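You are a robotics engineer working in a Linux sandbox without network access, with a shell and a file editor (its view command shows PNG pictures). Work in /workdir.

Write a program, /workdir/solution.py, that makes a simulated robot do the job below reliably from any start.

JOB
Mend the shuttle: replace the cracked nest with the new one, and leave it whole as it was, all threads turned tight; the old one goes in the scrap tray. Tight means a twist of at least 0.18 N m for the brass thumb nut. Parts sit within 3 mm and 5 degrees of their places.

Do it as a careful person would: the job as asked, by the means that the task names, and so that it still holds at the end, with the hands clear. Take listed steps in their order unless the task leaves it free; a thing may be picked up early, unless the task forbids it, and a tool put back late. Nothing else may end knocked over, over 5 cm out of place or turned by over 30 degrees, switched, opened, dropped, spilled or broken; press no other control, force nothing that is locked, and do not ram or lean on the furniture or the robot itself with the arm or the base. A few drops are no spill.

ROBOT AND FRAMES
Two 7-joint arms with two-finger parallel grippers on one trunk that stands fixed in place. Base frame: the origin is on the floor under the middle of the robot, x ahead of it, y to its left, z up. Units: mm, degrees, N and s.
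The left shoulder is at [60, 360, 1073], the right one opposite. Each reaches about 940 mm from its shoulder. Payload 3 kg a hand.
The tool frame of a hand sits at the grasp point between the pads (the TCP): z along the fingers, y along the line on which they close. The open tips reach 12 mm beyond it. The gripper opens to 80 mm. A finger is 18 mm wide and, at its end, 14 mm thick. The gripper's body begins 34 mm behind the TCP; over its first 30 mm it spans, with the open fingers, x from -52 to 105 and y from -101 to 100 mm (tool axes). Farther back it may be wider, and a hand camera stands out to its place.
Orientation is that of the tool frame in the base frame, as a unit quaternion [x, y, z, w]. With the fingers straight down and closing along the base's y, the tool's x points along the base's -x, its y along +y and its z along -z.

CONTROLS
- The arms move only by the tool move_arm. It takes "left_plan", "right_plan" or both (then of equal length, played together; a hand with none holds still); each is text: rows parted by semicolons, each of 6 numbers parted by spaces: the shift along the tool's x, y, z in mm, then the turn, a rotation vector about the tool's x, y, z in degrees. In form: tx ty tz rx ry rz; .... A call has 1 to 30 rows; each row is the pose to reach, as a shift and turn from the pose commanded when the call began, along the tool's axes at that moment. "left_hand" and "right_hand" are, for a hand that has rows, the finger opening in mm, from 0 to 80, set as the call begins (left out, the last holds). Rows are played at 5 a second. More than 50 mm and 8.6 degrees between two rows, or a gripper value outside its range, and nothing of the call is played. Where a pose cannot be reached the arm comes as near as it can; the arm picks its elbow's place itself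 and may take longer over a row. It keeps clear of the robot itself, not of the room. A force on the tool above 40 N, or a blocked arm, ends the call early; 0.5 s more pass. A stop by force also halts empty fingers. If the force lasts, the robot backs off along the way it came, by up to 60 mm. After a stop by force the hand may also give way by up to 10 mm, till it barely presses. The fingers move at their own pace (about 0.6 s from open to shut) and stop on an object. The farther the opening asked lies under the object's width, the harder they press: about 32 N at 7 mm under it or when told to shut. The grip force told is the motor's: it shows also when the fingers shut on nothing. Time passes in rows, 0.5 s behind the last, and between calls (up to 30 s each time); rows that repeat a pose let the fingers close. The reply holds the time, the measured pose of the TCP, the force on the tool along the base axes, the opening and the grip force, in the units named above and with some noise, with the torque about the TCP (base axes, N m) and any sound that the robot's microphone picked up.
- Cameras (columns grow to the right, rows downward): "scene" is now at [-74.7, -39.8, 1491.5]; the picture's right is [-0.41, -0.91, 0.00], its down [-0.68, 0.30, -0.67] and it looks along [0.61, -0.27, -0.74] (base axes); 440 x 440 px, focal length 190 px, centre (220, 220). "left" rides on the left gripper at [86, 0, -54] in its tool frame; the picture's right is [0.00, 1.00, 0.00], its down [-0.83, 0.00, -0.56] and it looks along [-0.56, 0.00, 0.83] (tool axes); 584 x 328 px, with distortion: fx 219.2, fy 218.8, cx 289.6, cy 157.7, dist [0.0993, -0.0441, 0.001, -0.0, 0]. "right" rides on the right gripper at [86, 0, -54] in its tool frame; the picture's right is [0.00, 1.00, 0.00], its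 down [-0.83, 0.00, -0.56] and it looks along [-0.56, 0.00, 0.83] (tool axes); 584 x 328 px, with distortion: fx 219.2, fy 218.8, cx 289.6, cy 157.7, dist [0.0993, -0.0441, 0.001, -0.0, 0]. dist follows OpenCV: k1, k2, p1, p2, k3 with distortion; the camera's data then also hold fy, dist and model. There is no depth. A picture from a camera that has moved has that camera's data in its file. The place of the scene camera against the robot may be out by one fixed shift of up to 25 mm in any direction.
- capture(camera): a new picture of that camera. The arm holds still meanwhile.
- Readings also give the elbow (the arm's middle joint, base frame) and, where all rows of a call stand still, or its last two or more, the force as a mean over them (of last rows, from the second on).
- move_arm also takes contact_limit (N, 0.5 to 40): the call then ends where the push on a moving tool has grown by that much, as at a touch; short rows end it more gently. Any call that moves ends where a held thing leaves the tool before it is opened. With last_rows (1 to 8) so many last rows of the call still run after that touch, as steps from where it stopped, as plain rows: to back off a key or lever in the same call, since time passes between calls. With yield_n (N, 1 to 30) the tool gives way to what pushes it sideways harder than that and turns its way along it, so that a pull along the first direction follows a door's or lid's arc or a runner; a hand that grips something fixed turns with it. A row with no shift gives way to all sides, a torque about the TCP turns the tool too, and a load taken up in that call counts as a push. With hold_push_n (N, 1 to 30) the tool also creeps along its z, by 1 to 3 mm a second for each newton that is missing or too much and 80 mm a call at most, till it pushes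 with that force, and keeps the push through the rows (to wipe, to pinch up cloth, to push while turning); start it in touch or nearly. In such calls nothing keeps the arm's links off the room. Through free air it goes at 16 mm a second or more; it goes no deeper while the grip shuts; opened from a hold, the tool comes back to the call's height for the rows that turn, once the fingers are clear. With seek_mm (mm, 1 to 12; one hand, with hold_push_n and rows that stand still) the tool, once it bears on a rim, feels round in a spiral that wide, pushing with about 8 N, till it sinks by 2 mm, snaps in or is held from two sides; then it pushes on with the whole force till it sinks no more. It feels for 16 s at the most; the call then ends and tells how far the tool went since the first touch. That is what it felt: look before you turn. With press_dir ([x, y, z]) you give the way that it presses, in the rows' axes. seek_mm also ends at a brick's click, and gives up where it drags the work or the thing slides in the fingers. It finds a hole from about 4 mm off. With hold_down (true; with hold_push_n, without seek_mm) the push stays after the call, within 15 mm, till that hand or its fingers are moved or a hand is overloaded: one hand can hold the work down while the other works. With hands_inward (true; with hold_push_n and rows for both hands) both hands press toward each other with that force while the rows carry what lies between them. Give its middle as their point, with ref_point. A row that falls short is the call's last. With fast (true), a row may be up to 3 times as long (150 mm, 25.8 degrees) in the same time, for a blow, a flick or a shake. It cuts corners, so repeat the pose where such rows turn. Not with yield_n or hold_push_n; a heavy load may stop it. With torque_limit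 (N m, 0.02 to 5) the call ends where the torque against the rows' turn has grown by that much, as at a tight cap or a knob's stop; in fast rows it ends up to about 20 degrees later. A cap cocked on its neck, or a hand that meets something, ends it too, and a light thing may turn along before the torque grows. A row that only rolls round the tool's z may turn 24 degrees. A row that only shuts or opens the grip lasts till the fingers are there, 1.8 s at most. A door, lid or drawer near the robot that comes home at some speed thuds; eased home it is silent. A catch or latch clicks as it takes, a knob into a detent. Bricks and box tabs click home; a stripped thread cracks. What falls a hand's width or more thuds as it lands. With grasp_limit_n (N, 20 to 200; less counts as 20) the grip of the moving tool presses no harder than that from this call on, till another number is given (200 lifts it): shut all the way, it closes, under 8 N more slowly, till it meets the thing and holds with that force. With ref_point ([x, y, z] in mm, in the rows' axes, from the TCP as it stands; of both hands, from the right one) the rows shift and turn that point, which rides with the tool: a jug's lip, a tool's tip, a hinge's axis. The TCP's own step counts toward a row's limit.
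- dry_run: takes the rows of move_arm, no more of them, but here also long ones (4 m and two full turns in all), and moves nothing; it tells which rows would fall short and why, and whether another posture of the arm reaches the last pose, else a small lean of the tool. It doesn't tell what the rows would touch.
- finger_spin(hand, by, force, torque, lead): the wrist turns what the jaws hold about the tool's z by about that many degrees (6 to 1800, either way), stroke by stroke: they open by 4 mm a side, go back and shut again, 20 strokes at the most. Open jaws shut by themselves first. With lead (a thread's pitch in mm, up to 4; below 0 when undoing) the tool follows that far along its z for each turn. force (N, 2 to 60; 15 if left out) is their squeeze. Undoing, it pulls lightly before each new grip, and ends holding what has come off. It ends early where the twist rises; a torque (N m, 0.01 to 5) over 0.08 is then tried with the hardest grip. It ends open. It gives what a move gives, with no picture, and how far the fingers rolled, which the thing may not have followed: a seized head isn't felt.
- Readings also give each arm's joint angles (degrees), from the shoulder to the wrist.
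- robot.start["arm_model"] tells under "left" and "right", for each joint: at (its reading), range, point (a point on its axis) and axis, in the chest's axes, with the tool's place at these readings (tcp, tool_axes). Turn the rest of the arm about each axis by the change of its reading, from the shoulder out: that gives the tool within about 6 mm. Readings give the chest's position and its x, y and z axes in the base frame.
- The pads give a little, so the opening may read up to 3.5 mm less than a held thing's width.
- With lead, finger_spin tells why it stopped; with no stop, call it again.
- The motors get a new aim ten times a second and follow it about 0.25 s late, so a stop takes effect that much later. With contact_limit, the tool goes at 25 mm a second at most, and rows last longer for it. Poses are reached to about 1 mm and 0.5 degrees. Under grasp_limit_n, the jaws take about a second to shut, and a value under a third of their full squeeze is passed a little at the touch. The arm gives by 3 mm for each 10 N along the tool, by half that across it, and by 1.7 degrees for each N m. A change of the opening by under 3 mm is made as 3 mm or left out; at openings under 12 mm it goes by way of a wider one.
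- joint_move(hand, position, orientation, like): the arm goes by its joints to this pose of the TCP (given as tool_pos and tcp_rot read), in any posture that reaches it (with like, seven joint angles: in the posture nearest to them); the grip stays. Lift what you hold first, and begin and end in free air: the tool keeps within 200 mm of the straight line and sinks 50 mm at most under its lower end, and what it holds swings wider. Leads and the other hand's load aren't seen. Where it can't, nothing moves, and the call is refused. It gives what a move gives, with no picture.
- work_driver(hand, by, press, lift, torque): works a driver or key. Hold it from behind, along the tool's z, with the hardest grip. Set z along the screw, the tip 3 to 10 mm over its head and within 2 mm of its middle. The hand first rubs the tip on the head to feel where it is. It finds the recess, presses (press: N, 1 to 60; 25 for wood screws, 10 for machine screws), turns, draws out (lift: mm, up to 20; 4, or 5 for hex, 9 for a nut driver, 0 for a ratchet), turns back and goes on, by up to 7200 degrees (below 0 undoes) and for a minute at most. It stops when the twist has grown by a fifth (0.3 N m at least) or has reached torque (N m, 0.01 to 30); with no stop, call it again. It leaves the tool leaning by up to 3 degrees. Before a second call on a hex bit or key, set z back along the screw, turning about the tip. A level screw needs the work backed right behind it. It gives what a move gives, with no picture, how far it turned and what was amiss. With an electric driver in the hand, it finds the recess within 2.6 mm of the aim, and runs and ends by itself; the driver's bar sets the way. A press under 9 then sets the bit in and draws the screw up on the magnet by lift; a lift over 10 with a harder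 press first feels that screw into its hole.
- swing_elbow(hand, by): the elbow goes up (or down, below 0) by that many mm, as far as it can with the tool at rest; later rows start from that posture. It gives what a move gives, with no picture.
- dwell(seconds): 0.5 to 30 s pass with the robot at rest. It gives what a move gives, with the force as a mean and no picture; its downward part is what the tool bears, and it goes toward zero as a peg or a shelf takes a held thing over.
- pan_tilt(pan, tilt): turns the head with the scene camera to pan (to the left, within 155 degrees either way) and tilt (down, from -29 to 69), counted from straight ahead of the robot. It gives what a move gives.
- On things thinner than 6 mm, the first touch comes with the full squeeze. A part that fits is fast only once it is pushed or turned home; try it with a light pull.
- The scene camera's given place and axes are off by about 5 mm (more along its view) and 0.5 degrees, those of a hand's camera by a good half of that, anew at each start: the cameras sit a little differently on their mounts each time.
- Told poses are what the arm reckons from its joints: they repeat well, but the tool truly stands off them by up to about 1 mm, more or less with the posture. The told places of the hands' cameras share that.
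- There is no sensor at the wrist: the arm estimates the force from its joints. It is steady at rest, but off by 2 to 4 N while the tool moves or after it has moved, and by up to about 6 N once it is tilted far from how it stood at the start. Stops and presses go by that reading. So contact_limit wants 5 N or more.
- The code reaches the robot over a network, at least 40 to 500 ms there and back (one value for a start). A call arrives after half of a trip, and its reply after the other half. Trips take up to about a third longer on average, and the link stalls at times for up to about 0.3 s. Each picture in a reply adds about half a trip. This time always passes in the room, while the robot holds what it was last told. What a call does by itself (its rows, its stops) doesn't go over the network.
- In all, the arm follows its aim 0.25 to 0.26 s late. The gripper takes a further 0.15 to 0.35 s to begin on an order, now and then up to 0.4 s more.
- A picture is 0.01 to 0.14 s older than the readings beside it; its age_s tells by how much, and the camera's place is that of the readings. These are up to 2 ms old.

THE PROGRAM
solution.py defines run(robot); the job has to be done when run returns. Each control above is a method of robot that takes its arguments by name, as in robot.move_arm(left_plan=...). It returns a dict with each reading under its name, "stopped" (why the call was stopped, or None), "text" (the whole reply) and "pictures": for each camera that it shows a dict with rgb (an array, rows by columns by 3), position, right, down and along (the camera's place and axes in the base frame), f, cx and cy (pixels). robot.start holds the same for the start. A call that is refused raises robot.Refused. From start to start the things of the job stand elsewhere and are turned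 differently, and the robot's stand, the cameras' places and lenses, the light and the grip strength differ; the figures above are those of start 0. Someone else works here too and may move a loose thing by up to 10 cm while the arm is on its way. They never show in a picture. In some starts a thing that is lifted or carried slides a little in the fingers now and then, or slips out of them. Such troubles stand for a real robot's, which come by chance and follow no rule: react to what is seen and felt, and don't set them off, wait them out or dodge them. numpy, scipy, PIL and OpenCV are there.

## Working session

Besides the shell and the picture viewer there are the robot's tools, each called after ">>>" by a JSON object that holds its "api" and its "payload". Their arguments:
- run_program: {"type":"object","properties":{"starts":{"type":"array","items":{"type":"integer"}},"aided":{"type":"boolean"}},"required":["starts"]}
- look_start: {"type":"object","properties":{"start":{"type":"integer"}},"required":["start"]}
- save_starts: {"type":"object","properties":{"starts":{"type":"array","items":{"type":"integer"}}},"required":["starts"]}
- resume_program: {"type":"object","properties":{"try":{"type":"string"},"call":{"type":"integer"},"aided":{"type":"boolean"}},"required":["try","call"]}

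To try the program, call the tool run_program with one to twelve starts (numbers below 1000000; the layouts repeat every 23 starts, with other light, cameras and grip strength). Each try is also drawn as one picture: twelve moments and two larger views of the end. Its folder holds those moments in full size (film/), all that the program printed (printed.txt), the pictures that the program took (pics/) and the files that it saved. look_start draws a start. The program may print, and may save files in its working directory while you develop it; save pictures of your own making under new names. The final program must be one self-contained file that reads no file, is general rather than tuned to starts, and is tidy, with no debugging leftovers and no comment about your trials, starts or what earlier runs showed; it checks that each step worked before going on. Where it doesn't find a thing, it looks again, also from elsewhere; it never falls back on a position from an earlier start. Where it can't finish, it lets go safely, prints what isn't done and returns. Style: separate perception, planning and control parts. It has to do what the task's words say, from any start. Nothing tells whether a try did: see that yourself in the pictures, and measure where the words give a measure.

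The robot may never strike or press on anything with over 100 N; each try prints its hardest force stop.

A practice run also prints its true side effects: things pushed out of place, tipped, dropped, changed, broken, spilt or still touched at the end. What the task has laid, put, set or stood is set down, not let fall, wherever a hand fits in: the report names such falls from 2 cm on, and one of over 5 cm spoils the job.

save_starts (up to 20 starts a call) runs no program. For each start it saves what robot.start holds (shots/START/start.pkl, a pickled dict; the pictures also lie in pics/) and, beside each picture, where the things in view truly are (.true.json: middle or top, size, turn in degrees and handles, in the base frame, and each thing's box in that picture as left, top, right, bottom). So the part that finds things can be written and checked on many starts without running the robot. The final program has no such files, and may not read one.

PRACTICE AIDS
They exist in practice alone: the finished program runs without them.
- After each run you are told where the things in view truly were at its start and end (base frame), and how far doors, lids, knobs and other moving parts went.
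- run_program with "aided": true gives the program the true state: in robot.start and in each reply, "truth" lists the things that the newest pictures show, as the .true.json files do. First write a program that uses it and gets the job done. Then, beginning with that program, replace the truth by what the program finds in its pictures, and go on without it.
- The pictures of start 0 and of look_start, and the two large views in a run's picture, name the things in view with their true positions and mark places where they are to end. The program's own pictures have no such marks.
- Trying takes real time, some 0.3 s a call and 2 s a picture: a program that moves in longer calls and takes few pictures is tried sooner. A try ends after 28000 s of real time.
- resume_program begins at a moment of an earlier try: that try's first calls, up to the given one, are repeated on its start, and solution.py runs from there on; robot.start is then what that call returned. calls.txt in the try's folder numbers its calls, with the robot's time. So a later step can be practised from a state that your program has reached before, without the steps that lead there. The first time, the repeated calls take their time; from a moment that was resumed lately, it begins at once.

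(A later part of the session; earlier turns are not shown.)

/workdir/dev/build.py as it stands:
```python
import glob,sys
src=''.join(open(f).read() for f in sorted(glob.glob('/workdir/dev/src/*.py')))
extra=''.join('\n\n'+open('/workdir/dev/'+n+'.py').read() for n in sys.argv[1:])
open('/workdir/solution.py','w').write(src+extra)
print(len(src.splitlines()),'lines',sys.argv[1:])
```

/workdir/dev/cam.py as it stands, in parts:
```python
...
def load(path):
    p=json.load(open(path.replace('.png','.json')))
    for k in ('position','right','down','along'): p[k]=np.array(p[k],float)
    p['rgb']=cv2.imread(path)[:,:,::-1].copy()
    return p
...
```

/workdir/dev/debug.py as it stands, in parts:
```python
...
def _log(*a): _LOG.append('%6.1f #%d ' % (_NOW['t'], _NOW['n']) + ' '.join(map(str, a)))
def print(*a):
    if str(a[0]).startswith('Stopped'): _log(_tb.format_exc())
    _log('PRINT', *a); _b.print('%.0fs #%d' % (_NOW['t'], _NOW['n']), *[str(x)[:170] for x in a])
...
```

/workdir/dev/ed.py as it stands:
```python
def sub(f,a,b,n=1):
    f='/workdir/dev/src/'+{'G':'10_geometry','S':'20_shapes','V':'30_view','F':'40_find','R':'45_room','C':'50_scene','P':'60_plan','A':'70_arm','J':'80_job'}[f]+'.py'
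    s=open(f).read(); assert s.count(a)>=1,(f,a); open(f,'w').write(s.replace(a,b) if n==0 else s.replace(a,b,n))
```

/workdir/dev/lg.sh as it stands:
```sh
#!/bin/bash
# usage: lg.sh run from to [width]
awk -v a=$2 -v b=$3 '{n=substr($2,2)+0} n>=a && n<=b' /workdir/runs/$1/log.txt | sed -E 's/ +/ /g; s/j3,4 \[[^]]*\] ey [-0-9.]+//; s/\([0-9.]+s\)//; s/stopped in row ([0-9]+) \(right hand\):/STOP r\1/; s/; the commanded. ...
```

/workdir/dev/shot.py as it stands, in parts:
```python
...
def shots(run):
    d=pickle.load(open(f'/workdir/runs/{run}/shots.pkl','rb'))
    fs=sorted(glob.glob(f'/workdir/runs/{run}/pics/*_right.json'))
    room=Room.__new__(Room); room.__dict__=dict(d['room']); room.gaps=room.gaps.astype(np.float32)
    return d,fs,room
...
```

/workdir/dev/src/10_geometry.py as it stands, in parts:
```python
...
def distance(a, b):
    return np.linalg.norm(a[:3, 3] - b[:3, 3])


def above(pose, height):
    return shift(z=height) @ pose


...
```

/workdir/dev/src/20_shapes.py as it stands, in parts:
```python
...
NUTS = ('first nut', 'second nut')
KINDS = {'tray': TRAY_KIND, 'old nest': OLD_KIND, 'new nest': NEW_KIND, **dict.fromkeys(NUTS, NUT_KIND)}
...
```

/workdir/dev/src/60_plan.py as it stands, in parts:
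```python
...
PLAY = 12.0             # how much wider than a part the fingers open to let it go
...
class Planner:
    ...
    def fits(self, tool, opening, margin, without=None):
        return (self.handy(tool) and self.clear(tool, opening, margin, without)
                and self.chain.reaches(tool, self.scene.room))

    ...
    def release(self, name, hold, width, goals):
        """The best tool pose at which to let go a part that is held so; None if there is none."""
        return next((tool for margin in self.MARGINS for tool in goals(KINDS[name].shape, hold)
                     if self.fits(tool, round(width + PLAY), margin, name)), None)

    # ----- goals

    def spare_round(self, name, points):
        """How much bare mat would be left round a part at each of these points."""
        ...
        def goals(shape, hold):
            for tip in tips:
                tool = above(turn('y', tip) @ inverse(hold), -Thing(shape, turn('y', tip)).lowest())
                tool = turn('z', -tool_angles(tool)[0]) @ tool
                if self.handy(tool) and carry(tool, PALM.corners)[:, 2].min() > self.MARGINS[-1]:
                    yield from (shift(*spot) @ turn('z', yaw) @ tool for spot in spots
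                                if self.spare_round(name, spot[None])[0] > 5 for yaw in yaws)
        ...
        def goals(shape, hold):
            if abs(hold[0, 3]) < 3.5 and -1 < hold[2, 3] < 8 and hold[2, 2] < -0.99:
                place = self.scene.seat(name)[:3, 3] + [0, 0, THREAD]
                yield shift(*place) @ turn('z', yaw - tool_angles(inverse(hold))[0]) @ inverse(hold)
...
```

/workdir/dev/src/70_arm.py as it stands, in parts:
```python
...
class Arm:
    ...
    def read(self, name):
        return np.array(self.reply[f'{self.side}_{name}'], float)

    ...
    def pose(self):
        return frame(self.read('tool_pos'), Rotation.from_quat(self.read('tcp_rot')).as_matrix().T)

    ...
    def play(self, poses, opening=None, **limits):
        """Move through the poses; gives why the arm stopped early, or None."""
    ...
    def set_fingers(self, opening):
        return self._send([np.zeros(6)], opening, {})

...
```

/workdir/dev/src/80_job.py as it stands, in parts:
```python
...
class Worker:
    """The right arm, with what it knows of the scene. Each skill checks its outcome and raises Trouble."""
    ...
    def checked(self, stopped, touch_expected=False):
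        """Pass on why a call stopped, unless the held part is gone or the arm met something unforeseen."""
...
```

>>> {"api": "run_program", "payload": {"starts": [7,8,12,13,14,16,18,19], "aided": true}}

```text
start 7: the program ran to its end; ended at 654 s after 318 calls; force stops 0; side effects: none; picture: runs/025_start7/film.png
truly, at the start (base frame, mm): new nest middle [760.0, -374.0, 732.0], turned -178.0 degrees; brass thumb nut middle [770.0, -207.0, 765.0], turned -90.0 degrees; brass thumb nut middle [770.0, -283.0, 765.0], turned -90.0 degrees; cracked nest middle [770.0, -245.0, 744.0], turned -90.0 degrees; scrap tray top [735.0, -14.0, 724.0], turned -103.0 degrees; white plug middle [605.0, 142.0, 726.0], turned 180.0 degrees; white plug middle [651.0, 142.0, 726.0], turned -180.0 degrees; scrap tray middle [735.0, -14.0, 740.0], turned -103.0 degrees; white test lead middle [628.0, 259.0, 722.0]
truly, at the end (base frame, mm): new nest middle [770.0, -245.0, 744.0], turned -90.0 degrees; brass thumb nut middle [770.0, -207.0, 765.0], turned -13.0 degrees; brass thumb nut middle [770.0, -283.0, 765.0], turned 19.0 degrees; cracked nest middle [734.0, -13.0, 736.0], turned 167.0 degrees; scrap tray top [735.0, -14.0, 724.0], turned -103.0 degrees; scrap tray middle [735.0, -14.0, 740.0], turned -103.0 degrees; white test lead middle [628.0, 259.0, 722.0]; white plug middle [605.0, 142.0, 726.0], turned 180.0 degrees; power lever middle [772.0, 257.0, 811.0], turned to -22.0 degrees (shut -22.0, open 22.0); white plug middle [651.0, 142.0, 726.0], turned -180.0 degrees; leaflet middle [998.0, -167.0, 853.0], turned -91.0 degrees; green test lead middle [791.0, 106.0, 722.0]
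truly, parts that move: power lever turns from -22 (shut) to 22 (open) degrees: -22 at the start, -22 to -22 on the way, -22 at the end
279s #134 Trouble: the second nut is not where it was
347s #172 Trouble: the first nut slipped out of the fingers
654s #318 The shuttle is mended.

start 8: the program ran to its end; ended at 506 s after 271 calls; force stops 1, the hardest at 40 N; side effects: none; picture: runs/025_start8/film.png
truly, at the start (base frame, mm): new nest middle [661.0, -398.0, 732.0], turned -57.0 degrees; brass thumb nut middle [770.0, -207.0, 765.0], turned -90.0 degrees; brass thumb nut middle [770.0, -283.0, 765.0], turned -90.0 degrees; cracked nest middle [770.0, -245.0, 744.0], turned -90.0 degrees; scrap tray top [701.0, -5.0, 724.0], turned -86.0 degrees; white plug middle [605.0, 142.0, 726.0], turned 180.0 degrees; white plug middle [651.0, 142.0, 726.0], turned -180.0 degrees
truly, at the end (base frame, mm): new nest middle [770.0, -245.0, 744.0], turned 89.0 degrees; brass thumb nut middle [770.0, -207.0, 765.0], turned -9.0 degrees; brass thumb nut middle [770.0, -283.0, 765.0], turned -56.0 degrees; cracked nest middle [700.0, -4.0, 736.0], turned -175.0 degrees; scrap tray top [701.0, -5.0, 724.0], turned -86.0 degrees; scrap tray middle [701.0, -5.0, 740.0], turned -86.0 degrees; white test lead middle [628.0, 259.0, 722.0]; white plug middle [605.0, 142.0, 726.0], turned 180.0 degrees; power lever middle [772.0, 257.0, 811.0], turned to -22.0 degrees (shut -22.0, open 22.0); white plug middle [651.0, 142.0, 726.0], turned -180.0 degrees; green test lead middle [791.0, 106.0, 722.0]
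truly, parts that move: power lever turns from -22 (shut) to 22 (open) degrees: -22 at the start, -22 to -22 on the way, -22 at the end
506s #271 The shuttle is mended.

start 12: the program ran to its end; ended at 596 s after 266 calls; force stops 0; side effects: none; picture: runs/025_start12/film.png
truly, at the start (base frame, mm): new nest middle [684.0, -404.0, 732.0], turned 154.0 degrees; brass thumb nut middle [770.0, -207.0, 765.0], turned -90.0 degrees; brass thumb nut middle [770.0, -283.0, 765.0], turned -90.0 degrees; cracked nest middle [770.0, -245.0, 744.0], turned -90.0 degrees; scrap tray top [845.0, -47.0, 724.0], turned -101.0 degrees; white plug middle [605.0, 142.0, 726.0], turned 180.0 degrees; white plug middle [651.0, 142.0, 726.0], turned -180.0 degrees; power lever middle [772.0, 257.0, 811.0], turned to -22.0 degrees (shut -22.0, open 22.0); green test lead middle [791.0, 106.0, 722.0]; white test lead middle [628.0, 259.0, 722.0]; scrap tray middle [845.0, -47.0, 740.0], turned -101.0 degrees; green plug middle [908.0, 83.0, 726.0], turned -90.0 degrees; green plug middle [908.0, 129.0, 726.0], turned -90.0 degrees
truly, at the end (base frame, mm): new nest middle [770.0, -245.0, 744.0], turned -90.0 degrees; brass thumb nut middle [770.0, -207.0, 765.0], turned 20.0 degrees; brass thumb nut middle [770.0, -283.0, 765.0], turned 23.0 degrees; cracked nest middle [834.0, -46.0, 736.0], turned 169.0 degrees; scrap tray top [845.0, -47.0, 724.0], turned -101.0 degrees; white test lead middle [628.0, 259.0, 722.0]; scrap tray middle [845.0, -47.0, 740.0], turned -101.0 degrees; white plug middle [605.0, 142.0, 726.0], turned 180.0 degrees; power lever middle [772.0, 257.0, 811.0], turned to -22.0 degrees (shut -22.0, open 22.0); white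 plug middle [651.0, 142.0, 726.0], turned -180.0 degrees; green test lead middle [791.0, 106.0, 722.0]
truly, parts that move: power lever turns from -22 (shut) to 22 (open) degrees: -22 at the start, -22 to -22 on the way, -22 at the end
596s #266 The shuttle is mended.

start 13: the program ran to its end; ended at 592 s after 299 calls; force stops 0; side effects: none; picture: runs/025_start13/film.png
truly, at the start (base frame, mm): new nest middle [691.0, -343.0, 732.0], turned 171.0 degrees; brass thumb nut middle [770.0, -207.0, 765.0], turned -90.0 degrees; brass thumb nut middle [770.0, -283.0, 765.0], turned -90.0 degrees; cracked nest middle [770.0, -245.0, 744.0], turned -90.0 degrees; scrap tray top [655.0, -38.0, 724.0], turned -86.0 degrees; scrap tray middle [655.0, -38.0, 740.0], turned -86.0 degrees; white plug middle [651.0, 142.0, 726.0], turned -180.0 degrees; white plug middle [605.0, 142.0, 726.0], turned 180.0 degrees; green test lead middle [791.0, 106.0, 722.0]; power lever middle [772.0, 257.0, 811.0], turned to -22.0 degrees (shut -22.0, open 22.0); white test lead middle [628.0, 259.0, 722.0]; green plug middle [908.0, 83.0, 726.0], turned -90.0 degrees; green plug middle [908.0, 129.0, 726.0], turned -90.0 degrees
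truly, at the end (base frame, mm): new nest middle [770.0, -245.0, 744.0], turned -90.0 degrees; brass thumb nut middle [770.0, -207.0, 765.0], turned -8.0 degrees; brass thumb nut middle [770.0, -283.0, 765.0], turned 25.0 degrees; cracked nest middle [654.0, -38.0, 736.0], turned -176.0 degrees; scrap tray top [655.0, -38.0, 724.0], turned -86.0 degrees; scrap tray middle [655.0, -38.0, 740.0], turned -86.0 degrees; white test lead middle [628.0, 259.0, 722.0]; white plug middle [605.0, 142.0, 726.0], turned 180.0 degrees; power lever middle [772.0, 257.0, 811.0], turned to -22.0 degrees (shut -22.0, open 22.0); white plug middle [651.0, 142.0, 726.0], turned -180.0 degrees; green test lead middle [791.0, 106.0, 722.0]
truly, parts that move: power lever turns from -22 (shut) to 22 (open) degrees: -22 at the start, -22 to -22 on the way, -22 at the end
126s #63 Trouble: the first nut has moved
138s #71 Trouble: stopped in row 1 (right hand): the force on the tool changed by as much as was asked; the commanded pose now lies on the row's line, as far along as the tool got
592s #299 The shuttle is mended.

start 14: the program ran to its end; ended at 575 s after 303 calls; force stops 0; side effects: none; picture: runs/025_start14/film.png
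truly, at the start (base frame, mm): new nest middle [644.0, -236.0, 732.0], turned 57.0 degrees; brass thumb nut middle [770.0, -207.0, 765.0], turned -90.0 degrees; brass thumb nut middle [770.0, -283.0, 765.0], turned -90.0 degrees; cracked nest middle [770.0, -245.0, 744.0], turned -90.0 degrees; scrap tray top [783.0, -3.0, 724.0], turned -84.0 degrees; white plug middle [605.0, 142.0, 726.0], turned 180.0 degrees; white plug middle [651.0, 142.0, 726.0], turned -180.0 degrees; white test lead middle [628.0, 259.0, 722.0]; power lever middle [772.0, 257.0, 811.0], turned to -22.0 degrees (shut -22.0, open 22.0); scrap tray middle [783.0, -3.0, 740.0], turned -84.0 degrees; green test lead middle [791.0, 106.0, 722.0]
truly, at the end (base frame, mm): new nest middle [770.0, -245.0, 744.0], turned 90.0 degrees; brass thumb nut middle [770.0, -207.0, 765.0], turned -3.0 degrees; brass thumb nut middle [770.0, -283.0, 765.0], turned 50.0 degrees; cracked nest middle [772.0, -4.0, 736.0], turned 6.0 degrees; scrap tray top [783.0, -3.0, 724.0], turned -84.0 degrees; scrap tray middle [783.0, -3.0, 740.0], turned -84.0 degrees; white test lead middle [628.0, 259.0, 722.0]; white plug middle [605.0, 142.0, 726.0], turned 180.0 degrees; power lever middle [772.0, 257.0, 811.0], turned to -22.0 degrees (shut -22.0, open 22.0); white plug middle [651.0, 142.0, 726.0], turned -180.0 degrees; green test lead middle [791.0, 106.0, 722.0]
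truly, parts that move: power lever turns from -22 (shut) to 22 (open) degrees: -22 at the start, -22 to -22 on the way, -22 at the end
317s #168 Trouble: the first nut cannot be set down as it is held
447s #236 Trouble: the second nut is not where it was
575s #303 The shuttle is mended.

start 16: the program ran to its end; ended at 537 s after 292 calls; force stops 0; side effects: none; picture: runs/025_start16/film.png
truly, at the start (base frame, mm): new nest middle [709.0, -411.0, 732.0], turned 169.0 degrees; brass thumb nut middle [770.0, -207.0, 765.0], turned -90.0 degrees; brass thumb nut middle [770.0, -283.0, 765.0], turned -90.0 degrees; cracked nest middle [770.0, -245.0, 744.0], turned -90.0 degrees; scrap tray top [700.0, -30.0, 724.0], turned -71.0 degrees; scrap tray middle [700.0, -30.0, 740.0], turned -71.0 degrees; white plug middle [605.0, 142.0, 726.0], turned 180.0 degrees; white plug middle [651.0, 142.0, 726.0], turned -180.0 degrees; green test lead middle [791.0, 106.0, 722.0]; power lever middle [772.0, 257.0, 811.0], turned to -22.0 degrees (shut -22.0, open 22.0); white test lead middle [628.0, 259.0, 722.0]; green plug middle [908.0, 83.0, 726.0], turned -90.0 degrees; green plug middle [908.0, 129.0, 726.0], turned -90.0 degrees
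truly, at the end (base frame, mm): new nest middle [770.0, -245.0, 744.0], turned -90.0 degrees; brass thumb nut middle [770.0, -207.0, 765.0], turned 33.0 degrees; brass thumb nut middle [770.0, -283.0, 765.0], turned 39.0 degrees; cracked nest middle [715.0, -25.0, 736.0], turned -161.0 degrees; scrap tray top [700.0, -30.0, 724.0], turned -71.0 degrees; scrap tray middle [700.0, -30.0, 740.0], turned -71.0 degrees; white test lead middle [628.0, 259.0, 722.0]; leaflet middle [954.0, -210.0, 853.0], turned -93.0 degrees; white plug middle [605.0, 142.0, 726.0], turned 180.0 degrees; power lever middle [772.0, 257.0, 811.0], turned to -22.0 degrees (shut -22.0, open 22.0); white plug middle [651.0, 142.0, 726.0], turned -180.0 degrees; green test lead middle [791.0, 106.0, 722.0]
truly, parts that move: power lever turns from -22 (shut) to 22 (open) degrees: -22 at the start, -22 to -22 on the way, -22 at the end
537s #292 The shuttle is mended.

start 18: the program ran to its end; ended at 610 s after 314 calls; force stops 0; side effects: none; picture: runs/025_start18/film.png
truly, at the start (base frame, mm): new nest middle [658.0, -394.0, 732.0], turned 20.0 degrees; brass thumb nut middle [770.0, -257.0, 765.0], turned -90.0 degrees; brass thumb nut middle [770.0, -333.0, 765.0], turned -90.0 degrees; cracked nest middle [770.0, -295.0, 744.0], turned -90.0 degrees; scrap tray top [712.0, -42.0, 724.0], turned -94.0 degrees; white plug middle [651.0, 92.0, 726.0], turned -180.0 degrees; white plug middle [605.0, 92.0, 726.0], turned 180.0 degrees; scrap tray middle [712.0, -42.0, 740.0], turned -94.0 degrees; power lever middle [772.0, 207.0, 811.0], turned to -22.0 degrees (shut -22.0, open 22.0); green test lead middle [791.0, 56.0, 722.0]; white test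 lead middle [628.0, 209.0, 722.0]; green plug middle [908.0, 33.0, 726.0], turned -90.0 degrees; green plug middle [908.0, 79.0, 726.0], turned -90.0 degrees
truly, at the end (base frame, mm): new nest middle [770.0, -295.0, 744.0], turned 90.0 degrees; brass thumb nut middle [770.0, -257.0, 765.0], turned -13.0 degrees; brass thumb nut middle [770.0, -333.0, 765.0], turned 29.0 degrees; cracked nest middle [711.0, -42.0, 736.0], turned 176.0 degrees; scrap tray top [712.0, -42.0, 724.0], turned -94.0 degrees; scrap tray middle [712.0, -42.0, 740.0], turned -94.0 degrees; white test lead middle [628.0, 209.0, 722.0]; white plug middle [651.0, 92.0, 726.0], turned -180.0 degrees; white plug middle [605.0, 92.0, 726.0], turned 180.0 degrees; power lever middle [772.0, 207.0, 811.0], turned to -22.0 degrees (shut -22.0, open 22.0); green test lead middle [791.0, 56.0, 722.0]; leaflet middle [979.0, -267.0, 853.0], turned -98.0 degrees; green plug middle [908.0, 33.0, 726.0], turned -90.0 degrees
truly, parts that move: power lever turns from -22 (shut) to 22 (open) degrees: -22 at the start, -22 to -22 on the way, -22 at the end
610s #314 The shuttle is mended.

start 19: the program ran to its end; ended at 541 s after 264 calls; force stops 0; side effects: none; picture: runs/025_start19/film.png
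truly, at the start (base frame, mm): new nest middle [653.0, -299.0, 732.0], turned -91.0 degrees; brass thumb nut middle [770.0, -207.0, 765.0], turned -90.0 degrees; brass thumb nut middle [770.0, -283.0, 765.0], turned -90.0 degrees; cracked nest middle [770.0, -245.0, 744.0], turned -90.0 degrees; scrap tray top [713.0, -6.0, 724.0], turned -100.0 degrees; power lever middle [772.0, 257.0, 811.0], turned to -22.0 degrees (shut -22.0, open 22.0); white plug middle [651.0, 142.0, 726.0], turned -180.0 degrees; white plug middle [605.0, 142.0, 726.0], turned 180.0 degrees; white test lead middle [628.0, 259.0, 722.0]; green test lead middle [791.0, 106.0, 722.0]; scrap tray middle [713.0, -6.0, 740.0], turned -100.0 degrees; green plug middle [908.0, 129.0, 726.0], turned -90.0 degrees; green plug middle [908.0, 83.0, 726.0], turned -90.0 degrees
truly, at the end (base frame, mm): new nest middle [770.0, -245.0, 744.0], turned 90.0 degrees; brass thumb nut middle [770.0, -207.0, 765.0], turned -11.0 degrees; brass thumb nut middle [770.0, -283.0, 765.0], turned 25.0 degrees; cracked nest middle [713.0, -6.0, 736.0], turned 171.0 degrees; scrap tray top [713.0, -6.0, 724.0], turned -100.0 degrees; scrap tray middle [713.0, -6.0, 740.0], turned -100.0 degrees; white test lead middle [628.0, 259.0, 722.0]; white plug middle [605.0, 142.0, 726.0], turned 180.0 degrees; power lever middle [772.0, 257.0, 811.0], turned to -22.0 degrees (shut -22.0, open 22.0); white plug middle [651.0, 142.0, 726.0], turned -180.0 degrees; green test lead middle [791.0, 106.0, 722.0]
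truly, parts that move: power lever turns from -22 (shut) to 22 (open) degrees: -22 at the start, -22 to -22 on the way, -22 at the end
541s #264 The shuttle is mended.
```

```bash
cd /workdir && n=$(grep "passed its limit" runs/025_start8/log.txt | head -1 | awk '{print substr($2,2)}'); echo $n; dev/lg.sh 025_start8 $((n-9)) $((n+8)) 230; echo ------; dev/lg.sh 025_start13 50 78 170
```

```text
197
 359.1 #188 m10 torque_limit=0.3 -> [ 769.8 -283. 772.5] [-100.4 0. -0.2] w 26.6 g 39.6 F [-1.0, -0.6, 3.5] Tz 0.14  
 362.3 #189 m11 hand=39.0 -> [ 769.7 -282.8 772.2] [120.7 0. 0.2] w 38.8 g 0.0 F [0.1, 0.4, 0.1] Tz 0.11  
 363.3 #190 m2 hand=0.0 -> [ 769.4 -282.9 771.8] [119.9 -0. 0.3] w 26.9 g 39.9 F [1.8, -0.9, -0.3] Tz 0.07  
 366.2 #191 m10 torque_limit=0.3 -> [ 769.7 -283.3 771.2] [-100.3 0.2 0. ] w 26.9 g 39.9 F [0.3, -1.6, 0.5] Tz 0.15  
 369.4 #192 m11 hand=39.0 -> [ 769.7 -283.5 771. ] [120.3 0.1 0.1] w 38.8 g 0.0 F [-0.6, -0.7, 0.3] Tz -0.05  
 370.4 #193 m2 hand=0.0 -> [ 769.8 -283.3 771. ] [119.8 0. -0. ] w 26.9 g 40.3 F [2.0, -1.8, -0.3] Tz 0.01  
 373.2 #194 m10 torque_limit=0.3 -> [ 769.6 -283.1 770.5] [-55.5 0.1 -0.1] w 26.6 g 39.6 F [-0.5, -0.3, 0.7] Tz -0.14  STOP r9 the torque grew by the amount asked
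 373.2 #194 NIP_UP first nut -100 120
 375.4 #195 m6 hand=39.0 -> [ 769.6 -283.1 770.6] [58.7 0.1 0.2] w 38.5 g 0.1 F [-0.1, -1.6, 1.2] Tz -0.15  
 376.8 #196 m2 hand=0.0 -> [ 769.3 -283.4 770.6] [57.9 -0.5 -0.1] w 26.6 g 40.2 F [-3.5, -1.6, 2.8] Tz -0.02  
 377.8 #197 m4 torque_limit=0.54 -> [ 769.5 -283. 770.5] [38.4 -0.9 -0.1] w 26.9 g 40.0 F [-0.8, -0.5, -0.6] Tz 0.38  stops so far: 1, the hardest at 40 N | STOP r3 the force on the tool passed its limit at 40 N (the readings are 
 379.0 #198 m2 hand=39.0 -> [ 769.4 -282.9 770.8] [58.2 -0.4 0.4] w 38.8 g 0.0 F [-0.6, -0.3, 0.1] Tz 0.11  stops so far: 1, the hardest at 40 N
 380.5 #199 m2 hand=0.0 -> [ 769.5 -283.1 770.9] [57.8 0.2 0. ] w 26.6 g 39.9 F [0.9, 0.1, 0.9] Tz -0.08  stops so far: 1, the hardest at 40 N
 381.4 #200 m8 torque_limit=0.21 -> [ 769.5 -283. 770.8] [57.1 0.3 -0. ] w 26.6 g 40.2 F [-3.0, 0.3, 2.3] Tz -0.01  stops so far: 1, the hardest at 40 N | STOP r2 the torque grew by the amount asked
 383.6 #201 m2 hand=39.0 -> [ 769.6 -283.1 770.9] [58.2 0.3 -0. ] w 38.5 g 0.0 F [-0.2, -0.7, 0.5] Tz 0.07  stops so far: 1, the hardest at 40 N
 385.1 #202 m2 hand=0.0 -> [ 769.5 -283.1 770.8] [58.2 0.3 -0. ] w 26.6 g 40.3 F [-2.7, -1.0, 2.4] Tz 0.15  stops so far: 1, the hardest at 40 N
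 386.5 #203 m4 torque_limit=0.54 -> [ 769.4 -282.9 770.6] [-37.9 0. -0. ] w 26.6 g 39.5 F [0.9, -0.1, 0.6] Tz 0.23  stops so far: 1, the hardest at 40 N
 388.4 #204 m5 hand=39.0 -> [ 769.7 -282.9 769.8] [58.4 -0.1 -0.1] w 39.5 g 0.0 F [0.0, -0.9, 0.5] Tz 0.18  stops so far: 1, the hardest at 40 N
 389.4 #205 m2 hand=0.0 -> [ 769.7 -283.2 770.4] [57.8 -0.1 -0.1] w 26.6 g 40.3 F [1.6, -0.8, 0.7] Tz 0.16  stops so far: 1, the hardest at 40 N
------
 103.7 #50 m10 -> [ 769.9 -283. 776.7] [120. 0.1 0.3] w 26.6 g 34.8 F [-0.8, -0.6, -1.2] Tz 0.05  
 105.9 #51 m8 contact_limit=6 -> [ 770.4 -283.3 784.7] [119.7 0.1 0.1] w 26.6 g 35.1 F [-0.2, -0.8, -1.0] Tz -0.09  
 107.0 #52 m1 contact_limit=15 -> [ 770.6 -283.3 794.4] [119.7 0.1 0.2] w 26.6 g 34.6 F [-0.7, -0.4, -0.8] Tz -0.1  
 107.0 #53 . in_hand 0.93 [ 0.4 -0.1 1.9] axis [ 0.1 0.1 -57.3] 
 107.0 #53 . observe shuttle 0.84 [ 769.6 -244.8 718.8] h90.0 t0.0, green 0.92  
 107.0 #53 SET_ASIDE
 107.0 #53 LAY_DOWN
 111.2 #54 m20 contact_limit=6 -> [ 769.8 -283.4 775.7] [119.7 0.2 0.1] w 26.6 g 34.9 F [0.2, -0.1, -1.1] Tz 0.04  STOP r11 the force on the tool changed by as much as wa
 112.2 #55 m1 hand=38.6 -> [ 771.3 -283.4 775.8] [119.8 0.2 0.1] w 38.6 g 0.0 F [0.6, 0.4, -0.8] Tz -0.06  
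 115.1 #56 m2 contact_limit=15 -> [ 771.7 -283.1 830.8] [119.7 0.1 0.1] w 38.6 g 0.0 F [0.6, 0.4, 0.5] Tz 0.16  
 115.1 #56 HUNT first nut
 119.2 #57 m17 hand=80.0 -> [ 718.2 -283.5 869.1] [-0.2 -0.3 -0.2] w 79.8 g 0.0 F [1.2, -0.6, -1.2] Tz 0.07  
 119.2 #58 . anywhere brass 0.87 [ 775.6 -283. 767.2] h-120.0 t0.0 
 119.2 #58 . observe green 0.89  ERR first nut [ 5.6 -0. -6.8] 
 119.2 #58 PARK first nut
 119.2 #58 PICK_UP first nut
 119.2 #58 . grasp first nut [ 775.6 -283. 770.2] [ 0. -0. -0.] off [0. 0. 3.] op 44 
 121.9 #59 m3 hand=44.0 -> [ 774.9 -283.2 825.7] [-0.1 0.2 0.2] w 44.0 g 0.0 F [0.9, -0.6, -0.3] Tz -0.06  
 121.9 #60 . anywhere brass 0.68 [ 774.4 -282.8 767.2] h120.0 t0.0 
 121.9 #60 . observe shuttle 0.84 [ 769.8 -245.3 719.4] h90.1 t0.0, green 0.92, brass 0.68  ERR first nut [ 4.4 0.3 -6.8] 
 121.9 #60 . grasp first nut [ 774.4 -282.7 770.2] [ 0. -0. -0.] off [0. 0. 3.] op 44 
 123.5 #61 m1 hand=44.0 -> [ 774.5 -282.3 824.8] [-0.1 0.2 0.2] w 44.0 g 0.0 F [0.7, -1.0, -0.4] Tz -0.07  
 126.4 #62 m2 contact_limit=8 -> [ 774.2 -282.6 770.3] [-0.1 0.1 -0.3] w 44.0 g 0.0 F [0.8, -0.1, 0.8] Tz 0.12  
 126.4 #63 . anywhere brass 0.87 [ 768.8 -282.9 776.2] h-90.0 t0.0 
 126.4 #63 . observe shuttle 0.76 [ 769.7 -245.1 719.4] h90.1 t0.0, green 0.90, brass 0.57  ERR first nut [-1.2 0.1 2.2] 
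 126.4 #63 PRINT Trouble: the first nut has moved
 126.4 #63 BACK_OFF
 129.3 #64 m1 contact_limit=15 -> [ 774.7 -282.7 799. ] [-0.1 0.1 -0.3] w 44.0 g 0.1 F [1.9, -0.9, 0.5] Tz -0.09  
 129.3 #64 PARK first nut
 129.3 #64 PICK_UP first nut
 129.3 #64 . grasp first nut [ 768.8 -282.9 779.2] [ 0. -0. -0.] off [0. 0. 3.] op 44 
 130.4 #65 m2 hand=44.0 -> [ 768.6 -283. 835.2] [ 0.5 -0.3 -0.2] w 44.0 g 0.0 F [1.1, -2.0, 0.3] Tz 0.09  
 130.4 #66 . observe shuttle 0.87 [ 769.5 -245.4 719.5] h90.1 t0.0, green 0.92, brass 0.92  ERR first nut [-2.2 -0.1 2.2] 
 130.4 #66 . grasp first nut [ 767.8 -283.1 779.2] [ 0. -0. -0.] off [0. 0. 3.] op 44 
 131.7 #67 m1 hand=44.0 -> [ 767.8 -282.8 833.5] [-0.1 -0.1 0.3] w 44.0 g 0.1 F [0.9, -1.4, 0.2] Tz -0.02  
 134.5 #68 m2 contact_limit=8 -> [ 768.3 -283.4 779.6] [-0.1 0.2 0. ] w 44.0 g 0.0 F [0.4, -0.1, 0.6] Tz 0.02  
 134.5 #69 . observe shuttle 0.76 [ 769.7 -245.2 719.4] h90.1 t0.0, green 0.90, brass 0.89  ERR first nut [-1.3 0. 2.2] 
 136.4 #70 m2 hand=0.0 -> [ 768.3 -283. 779.8] [ 0. 0.2 -0.1] w 26.9 g 35.0 F [0.1, 1.8, 0.3] Tz 0.04  
 137.7 #71 m2 contact_limit=15 -> [ 768.3 -283. 779.4] [-0.1 0.2 0. ] w 26.9 g 34.9 F [1.5, 0.2, -1.2] Tz 0.04  STOP r1 the force on the tool changed by as much as was as
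 137.7 #71 PRINT Trouble: STOP r1 the force on the tool changed by as much as was asked
 137.7 #71 BACK_OFF
 140.6 #72 m11 contact_limit=12 -> [ 768. -283.3 802.1] [-0.1 0.2 0. ] w 26.9 g 35.1 F [1.1, -0.3, -0.7] Tz -0.02  
 140.6 #72 PARK first nut
 140.6 #72 SET_ASIDE
 140.6 #72 SET_DOWN
 142.7 #73 m7 -> [ 655.2 -239.7 782.3] [-0.1 -0.1 -0. ] w 26.9 g 35.5 F [0.5, 0.0, -0.3] Tz 0.1  
 142.7 #74 . in_hand 0.92 [-1.3 -0. 5.4] axis [ 1.1 0. -57.3] 
 142.7 #74 . observe green 0.93  
 144.3 #75 m1 -> [ 654.1 -239.7 784.6] [-0.1 1. -0.2] w 26.9 g 34.8 F [0.9, -0.2, -0.4] Tz 0.01  
 148.0 #76 m16 contact_limit=6 -> [ 654.5 -238.9 736.9] [-0.1 0.9 -0.2] w 26.9 g 34.4 F [0.3, -0.1, 0.4] Tz 0.17  STOP r8 the force on the tool changed by as much as was 
 148.0 #76 . touch_down 0.3 
 149.2 #77 m1 hand=38.9 -> [ 654.6 -238.9 737. ] [-0.1 0.9 -0.2] w 38.9 g 0.0 F [0.6, 0.0, 0.4] Tz 0.17  
 152.1 #78 m2 contact_limit=15 -> [ 654.4 -238.9 791.9] [-0.1 1. -0.2] w 38.9 g 0.0 F [1.3, -0.3, -0.6] Tz 0.04  
```

```bash
cd /workdir && dev/lg.sh 025_start14 160 184 170; echo -----;  dev/lg.sh 025_start7 122 160 150 | grep -v " m[0-9]* "
```

```text
 298.6 #160 m16 contact_limit=6 -> [ 769. -282.2 779.1] [119.8 -0.3 -0. ] w 26.6 g 31.9 F [0.8, -1.3, 1.7] Tz 0.2  STOP r6 the force on the tool changed by as much as was
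 298.6 #160 . touch_down 1.3 
 303.3 #161 m20 hold_push_n=5 -> [ 770.1 -282.6 779.2] [-40.1 -0.3 -0.2] w 26.6 g 31.9 F [1.2, -1.6, 3.2] Tz -0.13  
 305.3 #162 m7 hold_push_n=5 -> [ 769.2 -282.7 779.2] [-96.3 -0.5 0.1] w 26.6 g 31.9 F [0.8, -1.9, 1.1] Tz 0.07  
 307.6 #163 m8 contact_limit=6 -> [ 768.6 -282.7 784.4] [-96.2 -0.5 0.3] w 26.6 g 31.7 F [0.6, -1.8, -1.8] Tz 0.05  
 312.3 #164 m20 -> [ 769.1 -282.4 787.8] [57.9 -0.6 -0.2] w 26.6 g 32.5 F [-0.4, 1.1, -0.4] Tz -0.02  
 314.8 #165 m9 -> [ 768.8 -282.8 788.9] [120. -0.3 -0.3] w 26.6 g 31.9 F [1.3, -0.1, -1.3] Tz 0.08  
 314.8 #166 . in_hand 0.88 [ 3.3 -0.1 3.1] axis [ -7.4 0.4 -56.8] 
 314.8 #166 . observe shuttle 0.72 [ 769.6 -245.1 720.3] h90.1 t0.0, brass 0.96  ERR second nut [-1.3 2.5 0.2] 
 316.6 #167 m2 -> [ 768. -281. 789.8] [120.1 -7.4 -0. ] w 26.6 g 32.0 F [0.2, -0.9, -0.2] Tz 0.21  
 316.6 #168 . in_hand 0.88 [ 3.7 -0.1 2.9] axis [ -7.7 0.5 -56.8] 
 316.6 #168 . observe shuttle 0.74 [ 769.4 -244.9 720.1] h90.0 t0.0, brass 0.97  ERR second nut [-1.6 2.6 0.2] 
 316.6 #168 PRINT Trouble: the first nut cannot be set down as it is held
 316.6 #168 BACK_OFF
 319.3 #169 m6 contact_limit=12 -> [ 767.6 -281. 801.4] [120.1 -7.4 -0. ] w 26.6 g 32.0 F [0.1, -0.5, -0.6] Tz 0.09  
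 319.3 #169 SET_ASIDE
 319.3 #169 SET_DOWN
 321.5 #170 m7 -> [ 653.9 -272.7 784.3] [120.1 -1.9 -0.7] w 26.6 g 31.9 F [1.2, -0.1, -0.6] Tz -0.01  
 321.5 #171 . in_hand 0.86 [ 3.5 -0.1 3.1] axis [ -7.7 0.5 -56.8] 
 321.5 #171 . observe  ERR second nut [-1.6 2.6 0.2] 
 323.0 #172 m1 -> [ 653.9 -272.8 784.1] [120.1 -1.9 -0.7] w 26.6 g 31.9 F [1.3, -0.3, -0.6] Tz -0.01  
 326.4 #173 m16 contact_limit=6 -> [ 654.2 -272.2 736.3] [120.2 -1.5 -0.4] w 26.6 g 31.8 F [0.8, -1.3, 0.4] Tz 0.14  STOP r7 the force on the tool changed by as much as w
 326.4 #173 . touch_down 0.0 
 327.5 #174 m1 hand=38.6 -> [ 654.3 -272.2 736.3] [120.2 -1.5 -0.4] w 38.6 g 0.0 F [0.9, -1.3, 0.8] Tz 0.14  
 330.3 #175 m2 contact_limit=15 -> [ 654.4 -272.5 791.5] [120.2 -1.5 -0.4] w 38.6 g 0.1 F [1.8, -0.2, -1.1] Tz 0.08  
 330.3 #176 . observe brass 0.83  ERR second nut [-1.6 2.6 0.2] 
 330.3 #176 START_THREAD first nut
 330.3 #176 PICK_UP first nut
 330.3 #176 . grasp first nut [ 656.5 -275.8 735.2] [105. -0. -0.] off [0. 0. 3.] op 44 
 332.2 #177 m4 hand=44.0 -> [ 656.5 -276.2 790. ] [105. -0.2 -0.1] w 43.5 g 0.2 F [-0.9, 0.9, 1.9] Tz 0.0  
 332.2 #178 . observe brass 0.87, brass 0.97  ERR second nut [-0.3 2.4 0.2] 
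 332.2 #178 . grasp first nut [ 656.4 -275.5 735.2] [105. -0. -0.] off [0. 0. 3.] op 44 
 333.4 #179 m1 hand=44.0 -> [ 656.7 -275.3 789.8] [105. -0. -0.3] w 43.5 g 0.1 F [-0.1, -0.1, 1.1] Tz 0.0  
 336.3 #180 m2 contact_limit=8 -> [ 656.9 -276. 735.2] [105. 0.1 0.1] w 43.5 g 0.2 F [0.7, -0.7, 1.0] Tz 0.18  
 336.3 #181 . observe brass 0.93  ERR second nut [-0.3 2.4 0.2] 
 338.0 #182 m2 hand=0.0 -> [ 656.8 -276.1 735.2] [105. 0. 0.2] w 26.6 g 32.3 F [0.5, -0.7, -0.2] Tz 0.19  
 340.9 #183 m2 contact_limit=15 -> [ 656.7 -275.8 789.8] [105. 0.1 0.1] w 26.6 g 31.5 F [1.7, -0.4, -2.0] Tz 0.05  
 340.9 #184 . in_hand 0.95 [-0.1 -0. 3.3] axis [ -0.1 -0.1 -57.3] 
 340.9 #184 . observe brass 0.97  ERR second nut [-0.2 2. 0.2] 
-----
 256.0 #123 . observe orange 0.92, olive 0.96  
 256.0 #123 FIT new nest
 256.0 #123 PICK_UP new nest
 256.0 #123 . grasp new nest [ 759.3 -374.4 734.3] [ 2.1 -0. -0. ] off [0. 0. 3.] op 50 
 260.9 #125 . observe green 0.93  ERR second nut [-18.5 90.5 -0.8] 
 260.9 #125 . grasp new nest [ 759.7 -374.2 734.3] [ 1.9 -0. -0. ] off [0. 0. 3.] op 50 
 265.7 #128 . observe green 0.92  ERR second nut [-18.5 90.5 -0.8] 
 271.1 #131 . in_hand 0.92 [ 0.3 -0.1 3.1] axis [ 0.2 -0.1 -57.3] 
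 271.1 #131 . observe  ERR second nut [-18.5 90.5 -0.8] 
 279.1 #134 . in_hand 0.89 [ 0.3 -0. 3. ] axis [ 0.3 -0.1 -57.3] 
 279.1 #134 . anywhere brass 0.00 None 
 279.1 #134 . observe shuttle 0.75 [ 769. -245. 719.4] h90.3 t0.0, brass 0.87, brass 0.00  
 279.1 #134 PRINT Trouble: the second nut is not where it was
 279.1 #134 BACK_OFF
 279.1 #134 HUNT second nut
 283.3 #136 . in_hand 0.92 [ 0.3 -0.1 3.1] axis [ 0.3 -0.1 -57.3] 
 283.3 #136 . anywhere brass 0.95 [667.1 -96.6 731.2] h180.0 t0.0 
 283.3 #136 . observe orange 0.83, olive 0.90, brass 0.93  
 283.3 #136 SET_ASIDE
 283.3 #136 SET_DOWN
 287.6 #138 . in_hand 0.92 [ 0.2 -0.1 3.1] axis [ 0.3 -0.1 -57.3] 
 287.6 #138 . observe orange 0.88, olive 0.95, brass 0.96, brass 0.95  
 293.5 #140 . touch_down 0.0 
 297.8 #143 . observe orange 0.91, olive 0.94, green 0.93, brass 0.95, brass 0.96  
 297.8 #143 FIT new nest
 297.8 #143 PICK_UP new nest
 297.8 #143 . grasp new nest [ 637.5 -185.4 734.3] [ 0.2 -0. 0. ] off [0. 0. 3.] op 57 
 299.7 #145 . observe orange 0.87, olive 0.93, green 0.93, brass 0.94, brass 0.95  
 299.7 #145 . grasp new nest [ 637.2 -185.3 734.3] [ 0.1 -0. 0. ] off [0. 0. 3.] op 57 
 304.3 #148 . observe green 0.92, brass 0.91, brass 0.90  
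 309.4 #151 . in_hand 0.92 [-0.1 -0.1 3.2] axis [ 0.4 -0.1 -57.3] 
 309.4 #151 . observe orange 0.89, olive 0.94, brass 0.94, brass 0.95  
 318.1 #155 . in_hand 0.89 [-0.1 -0. 3.1] axis [ 0.3 -0.1 -57.3] 
 318.1 #155 . observe shuttle 0.78 [ 768.8 -245. 719.3] h90.4 t0.0, brass 0.84  
 320.8 #157 . in_hand 0.89 [-0.1 0. 3.1] axis [ 0.3 -0.1 -57.3] 
 320.8 #157 . observe shuttle 0.80 [ 769.2 -244.8 719.1] h90.2 t0.0, brass 0.87  
```

```bash
cd /workdir && dev/lg.sh 025_start14 154 160 190; echo ...;  dev/lg.sh 025_start14 185 192 170; echo ...; dev/lg.sh 025_start14 232 255 170 | grep -v " m[0-9]* "; echo; for r in runs/02[35]_*; do echo $r $(grep -A12 "START_THREAD\|FIT new" $r/log.txt > /dev/null; grep -B1 "hold_push_n=5" $r/log.txt | grep touch_down | awk '{print $5}' ); done
```

```text
 292.6 #154 m6 -> [ 769.5 -282.2 789.4] [119.7 -0. -0.2] w 27.0 g 32.0 F [0.0, -0.9, -1.1] Tz -0.01  
 292.6 #155 . in_hand 0.93 [ 0.2 -0. 3. ] axis [ -0.2 0.2 -57.3] 
 292.6 #155 . observe shuttle 0.74 [ 769.4 -244.8 720.3] h90.0 t0.0, brass 0.97  ERR second nut [-1.6 2.8 0.2] 
 294.2 #156 m1 -> [ 769.8 -282.7 787.9] [120.3 0. -0.3] w 27.0 g 31.8 F [-0.4, -1.4, 0.6] Tz -0.04  
 295.1 #157 m1 -> [ 769.8 -282.7 787.6] [120.1 -0. -0.2] w 27.0 g 31.9 F [-0.1, -1.3, 0.1] Tz -0.03  
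 295.9 #158 m1 -> [ 769.8 -282.7 787.6] [120.1 -0. -0.2] w 27.0 g 32.1 F [-0.5, -1.7, 0.7] Tz -0.03  
 296.8 #159 m1 -> [ 769.7 -282.4 788.4] [119.8 -0.3 -0. ] w 27.0 g 31.9 F [-0.3, -0.3, 0.0] Tz 0.05  
 298.6 #160 m16 contact_limit=6 -> [ 769. -282.2 779.1] [119.8 -0.3 -0. ] w 26.6 g 31.9 F [0.8, -1.3, 1.7] Tz 0.2  STOP r6 the force on the tool changed by as much as was asked
 298.6 #160 . touch_down 1.3 
...
 343.7 #185 m7 -> [ 769.4 -282.7 789.8] [119.9 0. -0. ] w 26.6 g 31.9 F [0.1, -1.4, 0.5] Tz 0.04  
 343.7 #186 . in_hand 0.90 [ 0.2 -0.1 3.1] axis [ -0. -0. -57.3] 
 343.7 #186 . observe shuttle 0.73 [ 769.6 -245. 719.9] h90.1 t0.0, brass 0.97  ERR second nut [-1.3 2.7 0.2] 
 345.3 #187 m1 -> [ 769.4 -282.8 787.6] [120.4 0. -0. ] w 26.6 g 32.0 F [-0.3, -0.7, -0.9] Tz 0.0  
 347.3 #188 m16 contact_limit=6 -> [ 769.9 -282.9 778.1] [119.9 -0.1 0.1] w 26.6 g 32.1 F [-1.5, -0.2, 2.3] Tz 0.11  STOP r7 the force on the tool changed by as much as w
 347.3 #188 . touch_down 0.5 
 352.0 #189 m20 hold_push_n=5 -> [ 770.4 -283.6 777.7] [-40. -0.2 -0.1] w 26.6 g 31.7 F [1.5, 0.1, 5.0] Tz 0.12  
 354.0 #190 m7 hold_push_n=5 -> [ 770.1 -283.7 777.4] [-96.2 -0.1 0.1] w 26.6 g 31.7 F [0.4, -2.5, 5.7] Tz 0.01  
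 355.7 #191 m8 contact_limit=6 -> [ 770.1 -283.7 777.4] [-96.3 -0.1 0.1] w 26.6 g 31.4 F [0.7, -0.9, 1.6] Tz -0.01  STOP r5 the force on the tool changed by as much as wa
 356.5 #192 m1 -> [ 770.1 -283.7 777.4] [-95.9 -0.1 0.2] w 26.6 g 32.2 F [1.4, -3.2, 2.6] Tz -0.01  
 356.5 #192 TIGHTEN first nut
...
 442.6 #233 . observe olive 0.96, brass 0.92  
 442.6 #233 . grasp second nut [637.5 -95.9 735.2] [15. -0. -0.] off [0. 0. 3.] op 44 
 446.6 #236 . anywhere brass 0.77 [ 576.5 -169.9 732.2] h-152.0 t0.0 
 446.6 #236 . observe brass 0.00  
 446.6 #236 PRINT Trouble: the second nut is not where it was
 446.6 #236 BACK_OFF
 450.6 #237 HUNT second nut
 452.8 #240 . anywhere brass 0.93 [ 577. -170.4 732.2] h90.0 t0.0 
 452.8 #240 . observe orange 0.90, olive 0.97  
 452.8 #240 START_THREAD second nut
 452.8 #240 PICK_UP second nut
 452.8 #240 . grasp second nut [ 577. -170.4 735.2] [ 0. -0. -0.] off [0. 0. 3.] op 44 
 454.9 #242 . observe brass 0.93  
 454.9 #242 . grasp second nut [ 576.9 -170.8 735.2] [ 0. -0. -0.] off [0. 0. 3.] op 44 
 458.9 #245 . observe brass 0.90  
 463.7 #248 . in_hand 0.91 [-0. -0. 3.4] axis [ 0.3 -0. -57.3] 
 463.7 #248 . anywhere orange 0.34 [719.1 7. 720.5] h61.6 t0.0 
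 463.7 #248 . observe orange 0.68  
 468.6 #250 . in_hand 0.88 [ 0.4 -0. 3.1] axis [ 0.1 -0.1 -57.3] 
 468.6 #250 . observe shuttle 0.68 [ 769.7 -245.1 720. ] h90.1 t0.0, orange 0.97  
 474.4 #255 . touch_down 0.7 

runs/023_start1 0.8 0.8
runs/023_start2 0.6 0.4
runs/023_start3 1.0 0.3
runs/023_start4 0.5 0.8
runs/023_start6 0.6 0.7
runs/023_start7
runs/025_start12 0.6 0.5
runs/025_start13 1.0 0.8
runs/025_start14 1.3 0.5 0.7
runs/025_start16 0.6 0.7
runs/025_start18 0.3 0.6
runs/025_start19 0.9 0.4
runs/025_start7 0.9 1.0
runs/025_start8 0.8 0.5
```

```bash
cd /workdir && python - <<'E'
exec(open('/workdir/dev/ed.py').read())
sub('P','''        """The best tool pose at which to let go a part that is held so; None if there is none."""
        return next((tool for margin in self.MARGINS for tool in goals(KINDS[name].shape, hold)
                     if self.fits(tool, round(width + PLAY), margin, name)), None)
''','''        """The best tool pose at which to let go a part that is held so; None if there is none.

        The hand feels its way down to it, so the fingertips may touch a little before the part does.
        """
        return next((tool for margin in self.MARGINS for tool in goals(KINDS[name].shape, hold)
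                     if self.fits(above(tool, 4), round(width + PLAY), margin, name)), None)
''')
E
cat > dev/slides.py <<'E'
import sys,pickle,glob,numpy as np
np.set_printoptions(precision=1,suppress=True)
for r in sorted(sum((glob.glob('/workdir/runs/%s*'%a) for a in sys.argv[1:]),[])):
    try: d=pickle.load(open(r+'/shots.pkl','rb'))
    except Exception: continue
    p=None
    for s in d['shots']:
        if s['held'] and p is not None and p['held']==s['held']:
            dp=s['hold'][:3,3]-p['hold'][:3,3]; da=(s['hold'][:3,2]-p['hold'][:3,2])*57.3
            if np.linalg.norm(dp)>1.5 or np.linalg.norm(da)>2.5: print(r[14:],p['n'],s['n'],s['held'],dp,da)
        p=s
E
python dev/slides.py 02
```

```text
022_start17 134 137 new nest [ 7. -0. 12.] [-13.5   0.6   7.1]
022_start17 141 148 new nest [-2.9  0.   1.9] [ 0.  -0.6 -0. ]
023_start6 98 100 second nut [-0.2 -0.   3.4] [ 0.1  0.  -0. ]
023_start7 157 159 new nest [-1.5 -0.  -2.4] [-3.5  0.3  1.8]
025_start14 155 166 first nut [ 3.1 -0.   0.1] [-7.2  0.2  0.5]
```

```bash
cd /workdir && cat > dev/inject.py <<'E'
# ---------------------------------------------------------------- practice only: let go of parts in mid-carry
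_WANT = {'old nest': 1, 'new nest': 1, 'first nut': 0, 'second nut': 0}
_RNG = {}
_move = Worker.move
def _move2(self, poses, opening=None, **limits):
    name = self.scene.held
    if 'r' not in _RNG: _RNG['r'] = np.random.default_rng(int(self.arm.robot.start['pictures']['scene']['rgb'].sum()) % 100003 if 'pictures' in self.arm.robot.start else 0)
    rng = _RNG['r']
    if name and _WANT.get(name) and not limits and len(poses) >= 5 and distance(poses[0], poses[-1]) > 70 and (name not in NUTS or rng.random() < 0.6):
        _WANT[name] -= 1
        k = int(rng.integers(1, len(poses) - 1))
        _move(self, poses[:k], opening)
        _log('INJECT', name, k, len(poses), self.arm.pose[:3, 3])
        self.arm.play(poses[k:k + 1] * 2, self.arm.width + 25)
        self.arm.play([above(self.arm.aim, 25)])
        self.arm.set_fingers(0); self.arm.set_fingers(0)
        self.checked('the held thing left the tool')
    return _move(self, poses, opening, **limits)
Worker.move = _move2
E
python dev/build.py debug inject && python -c "import solution"
```

```text
1872 lines ['debug', 'inject']
```

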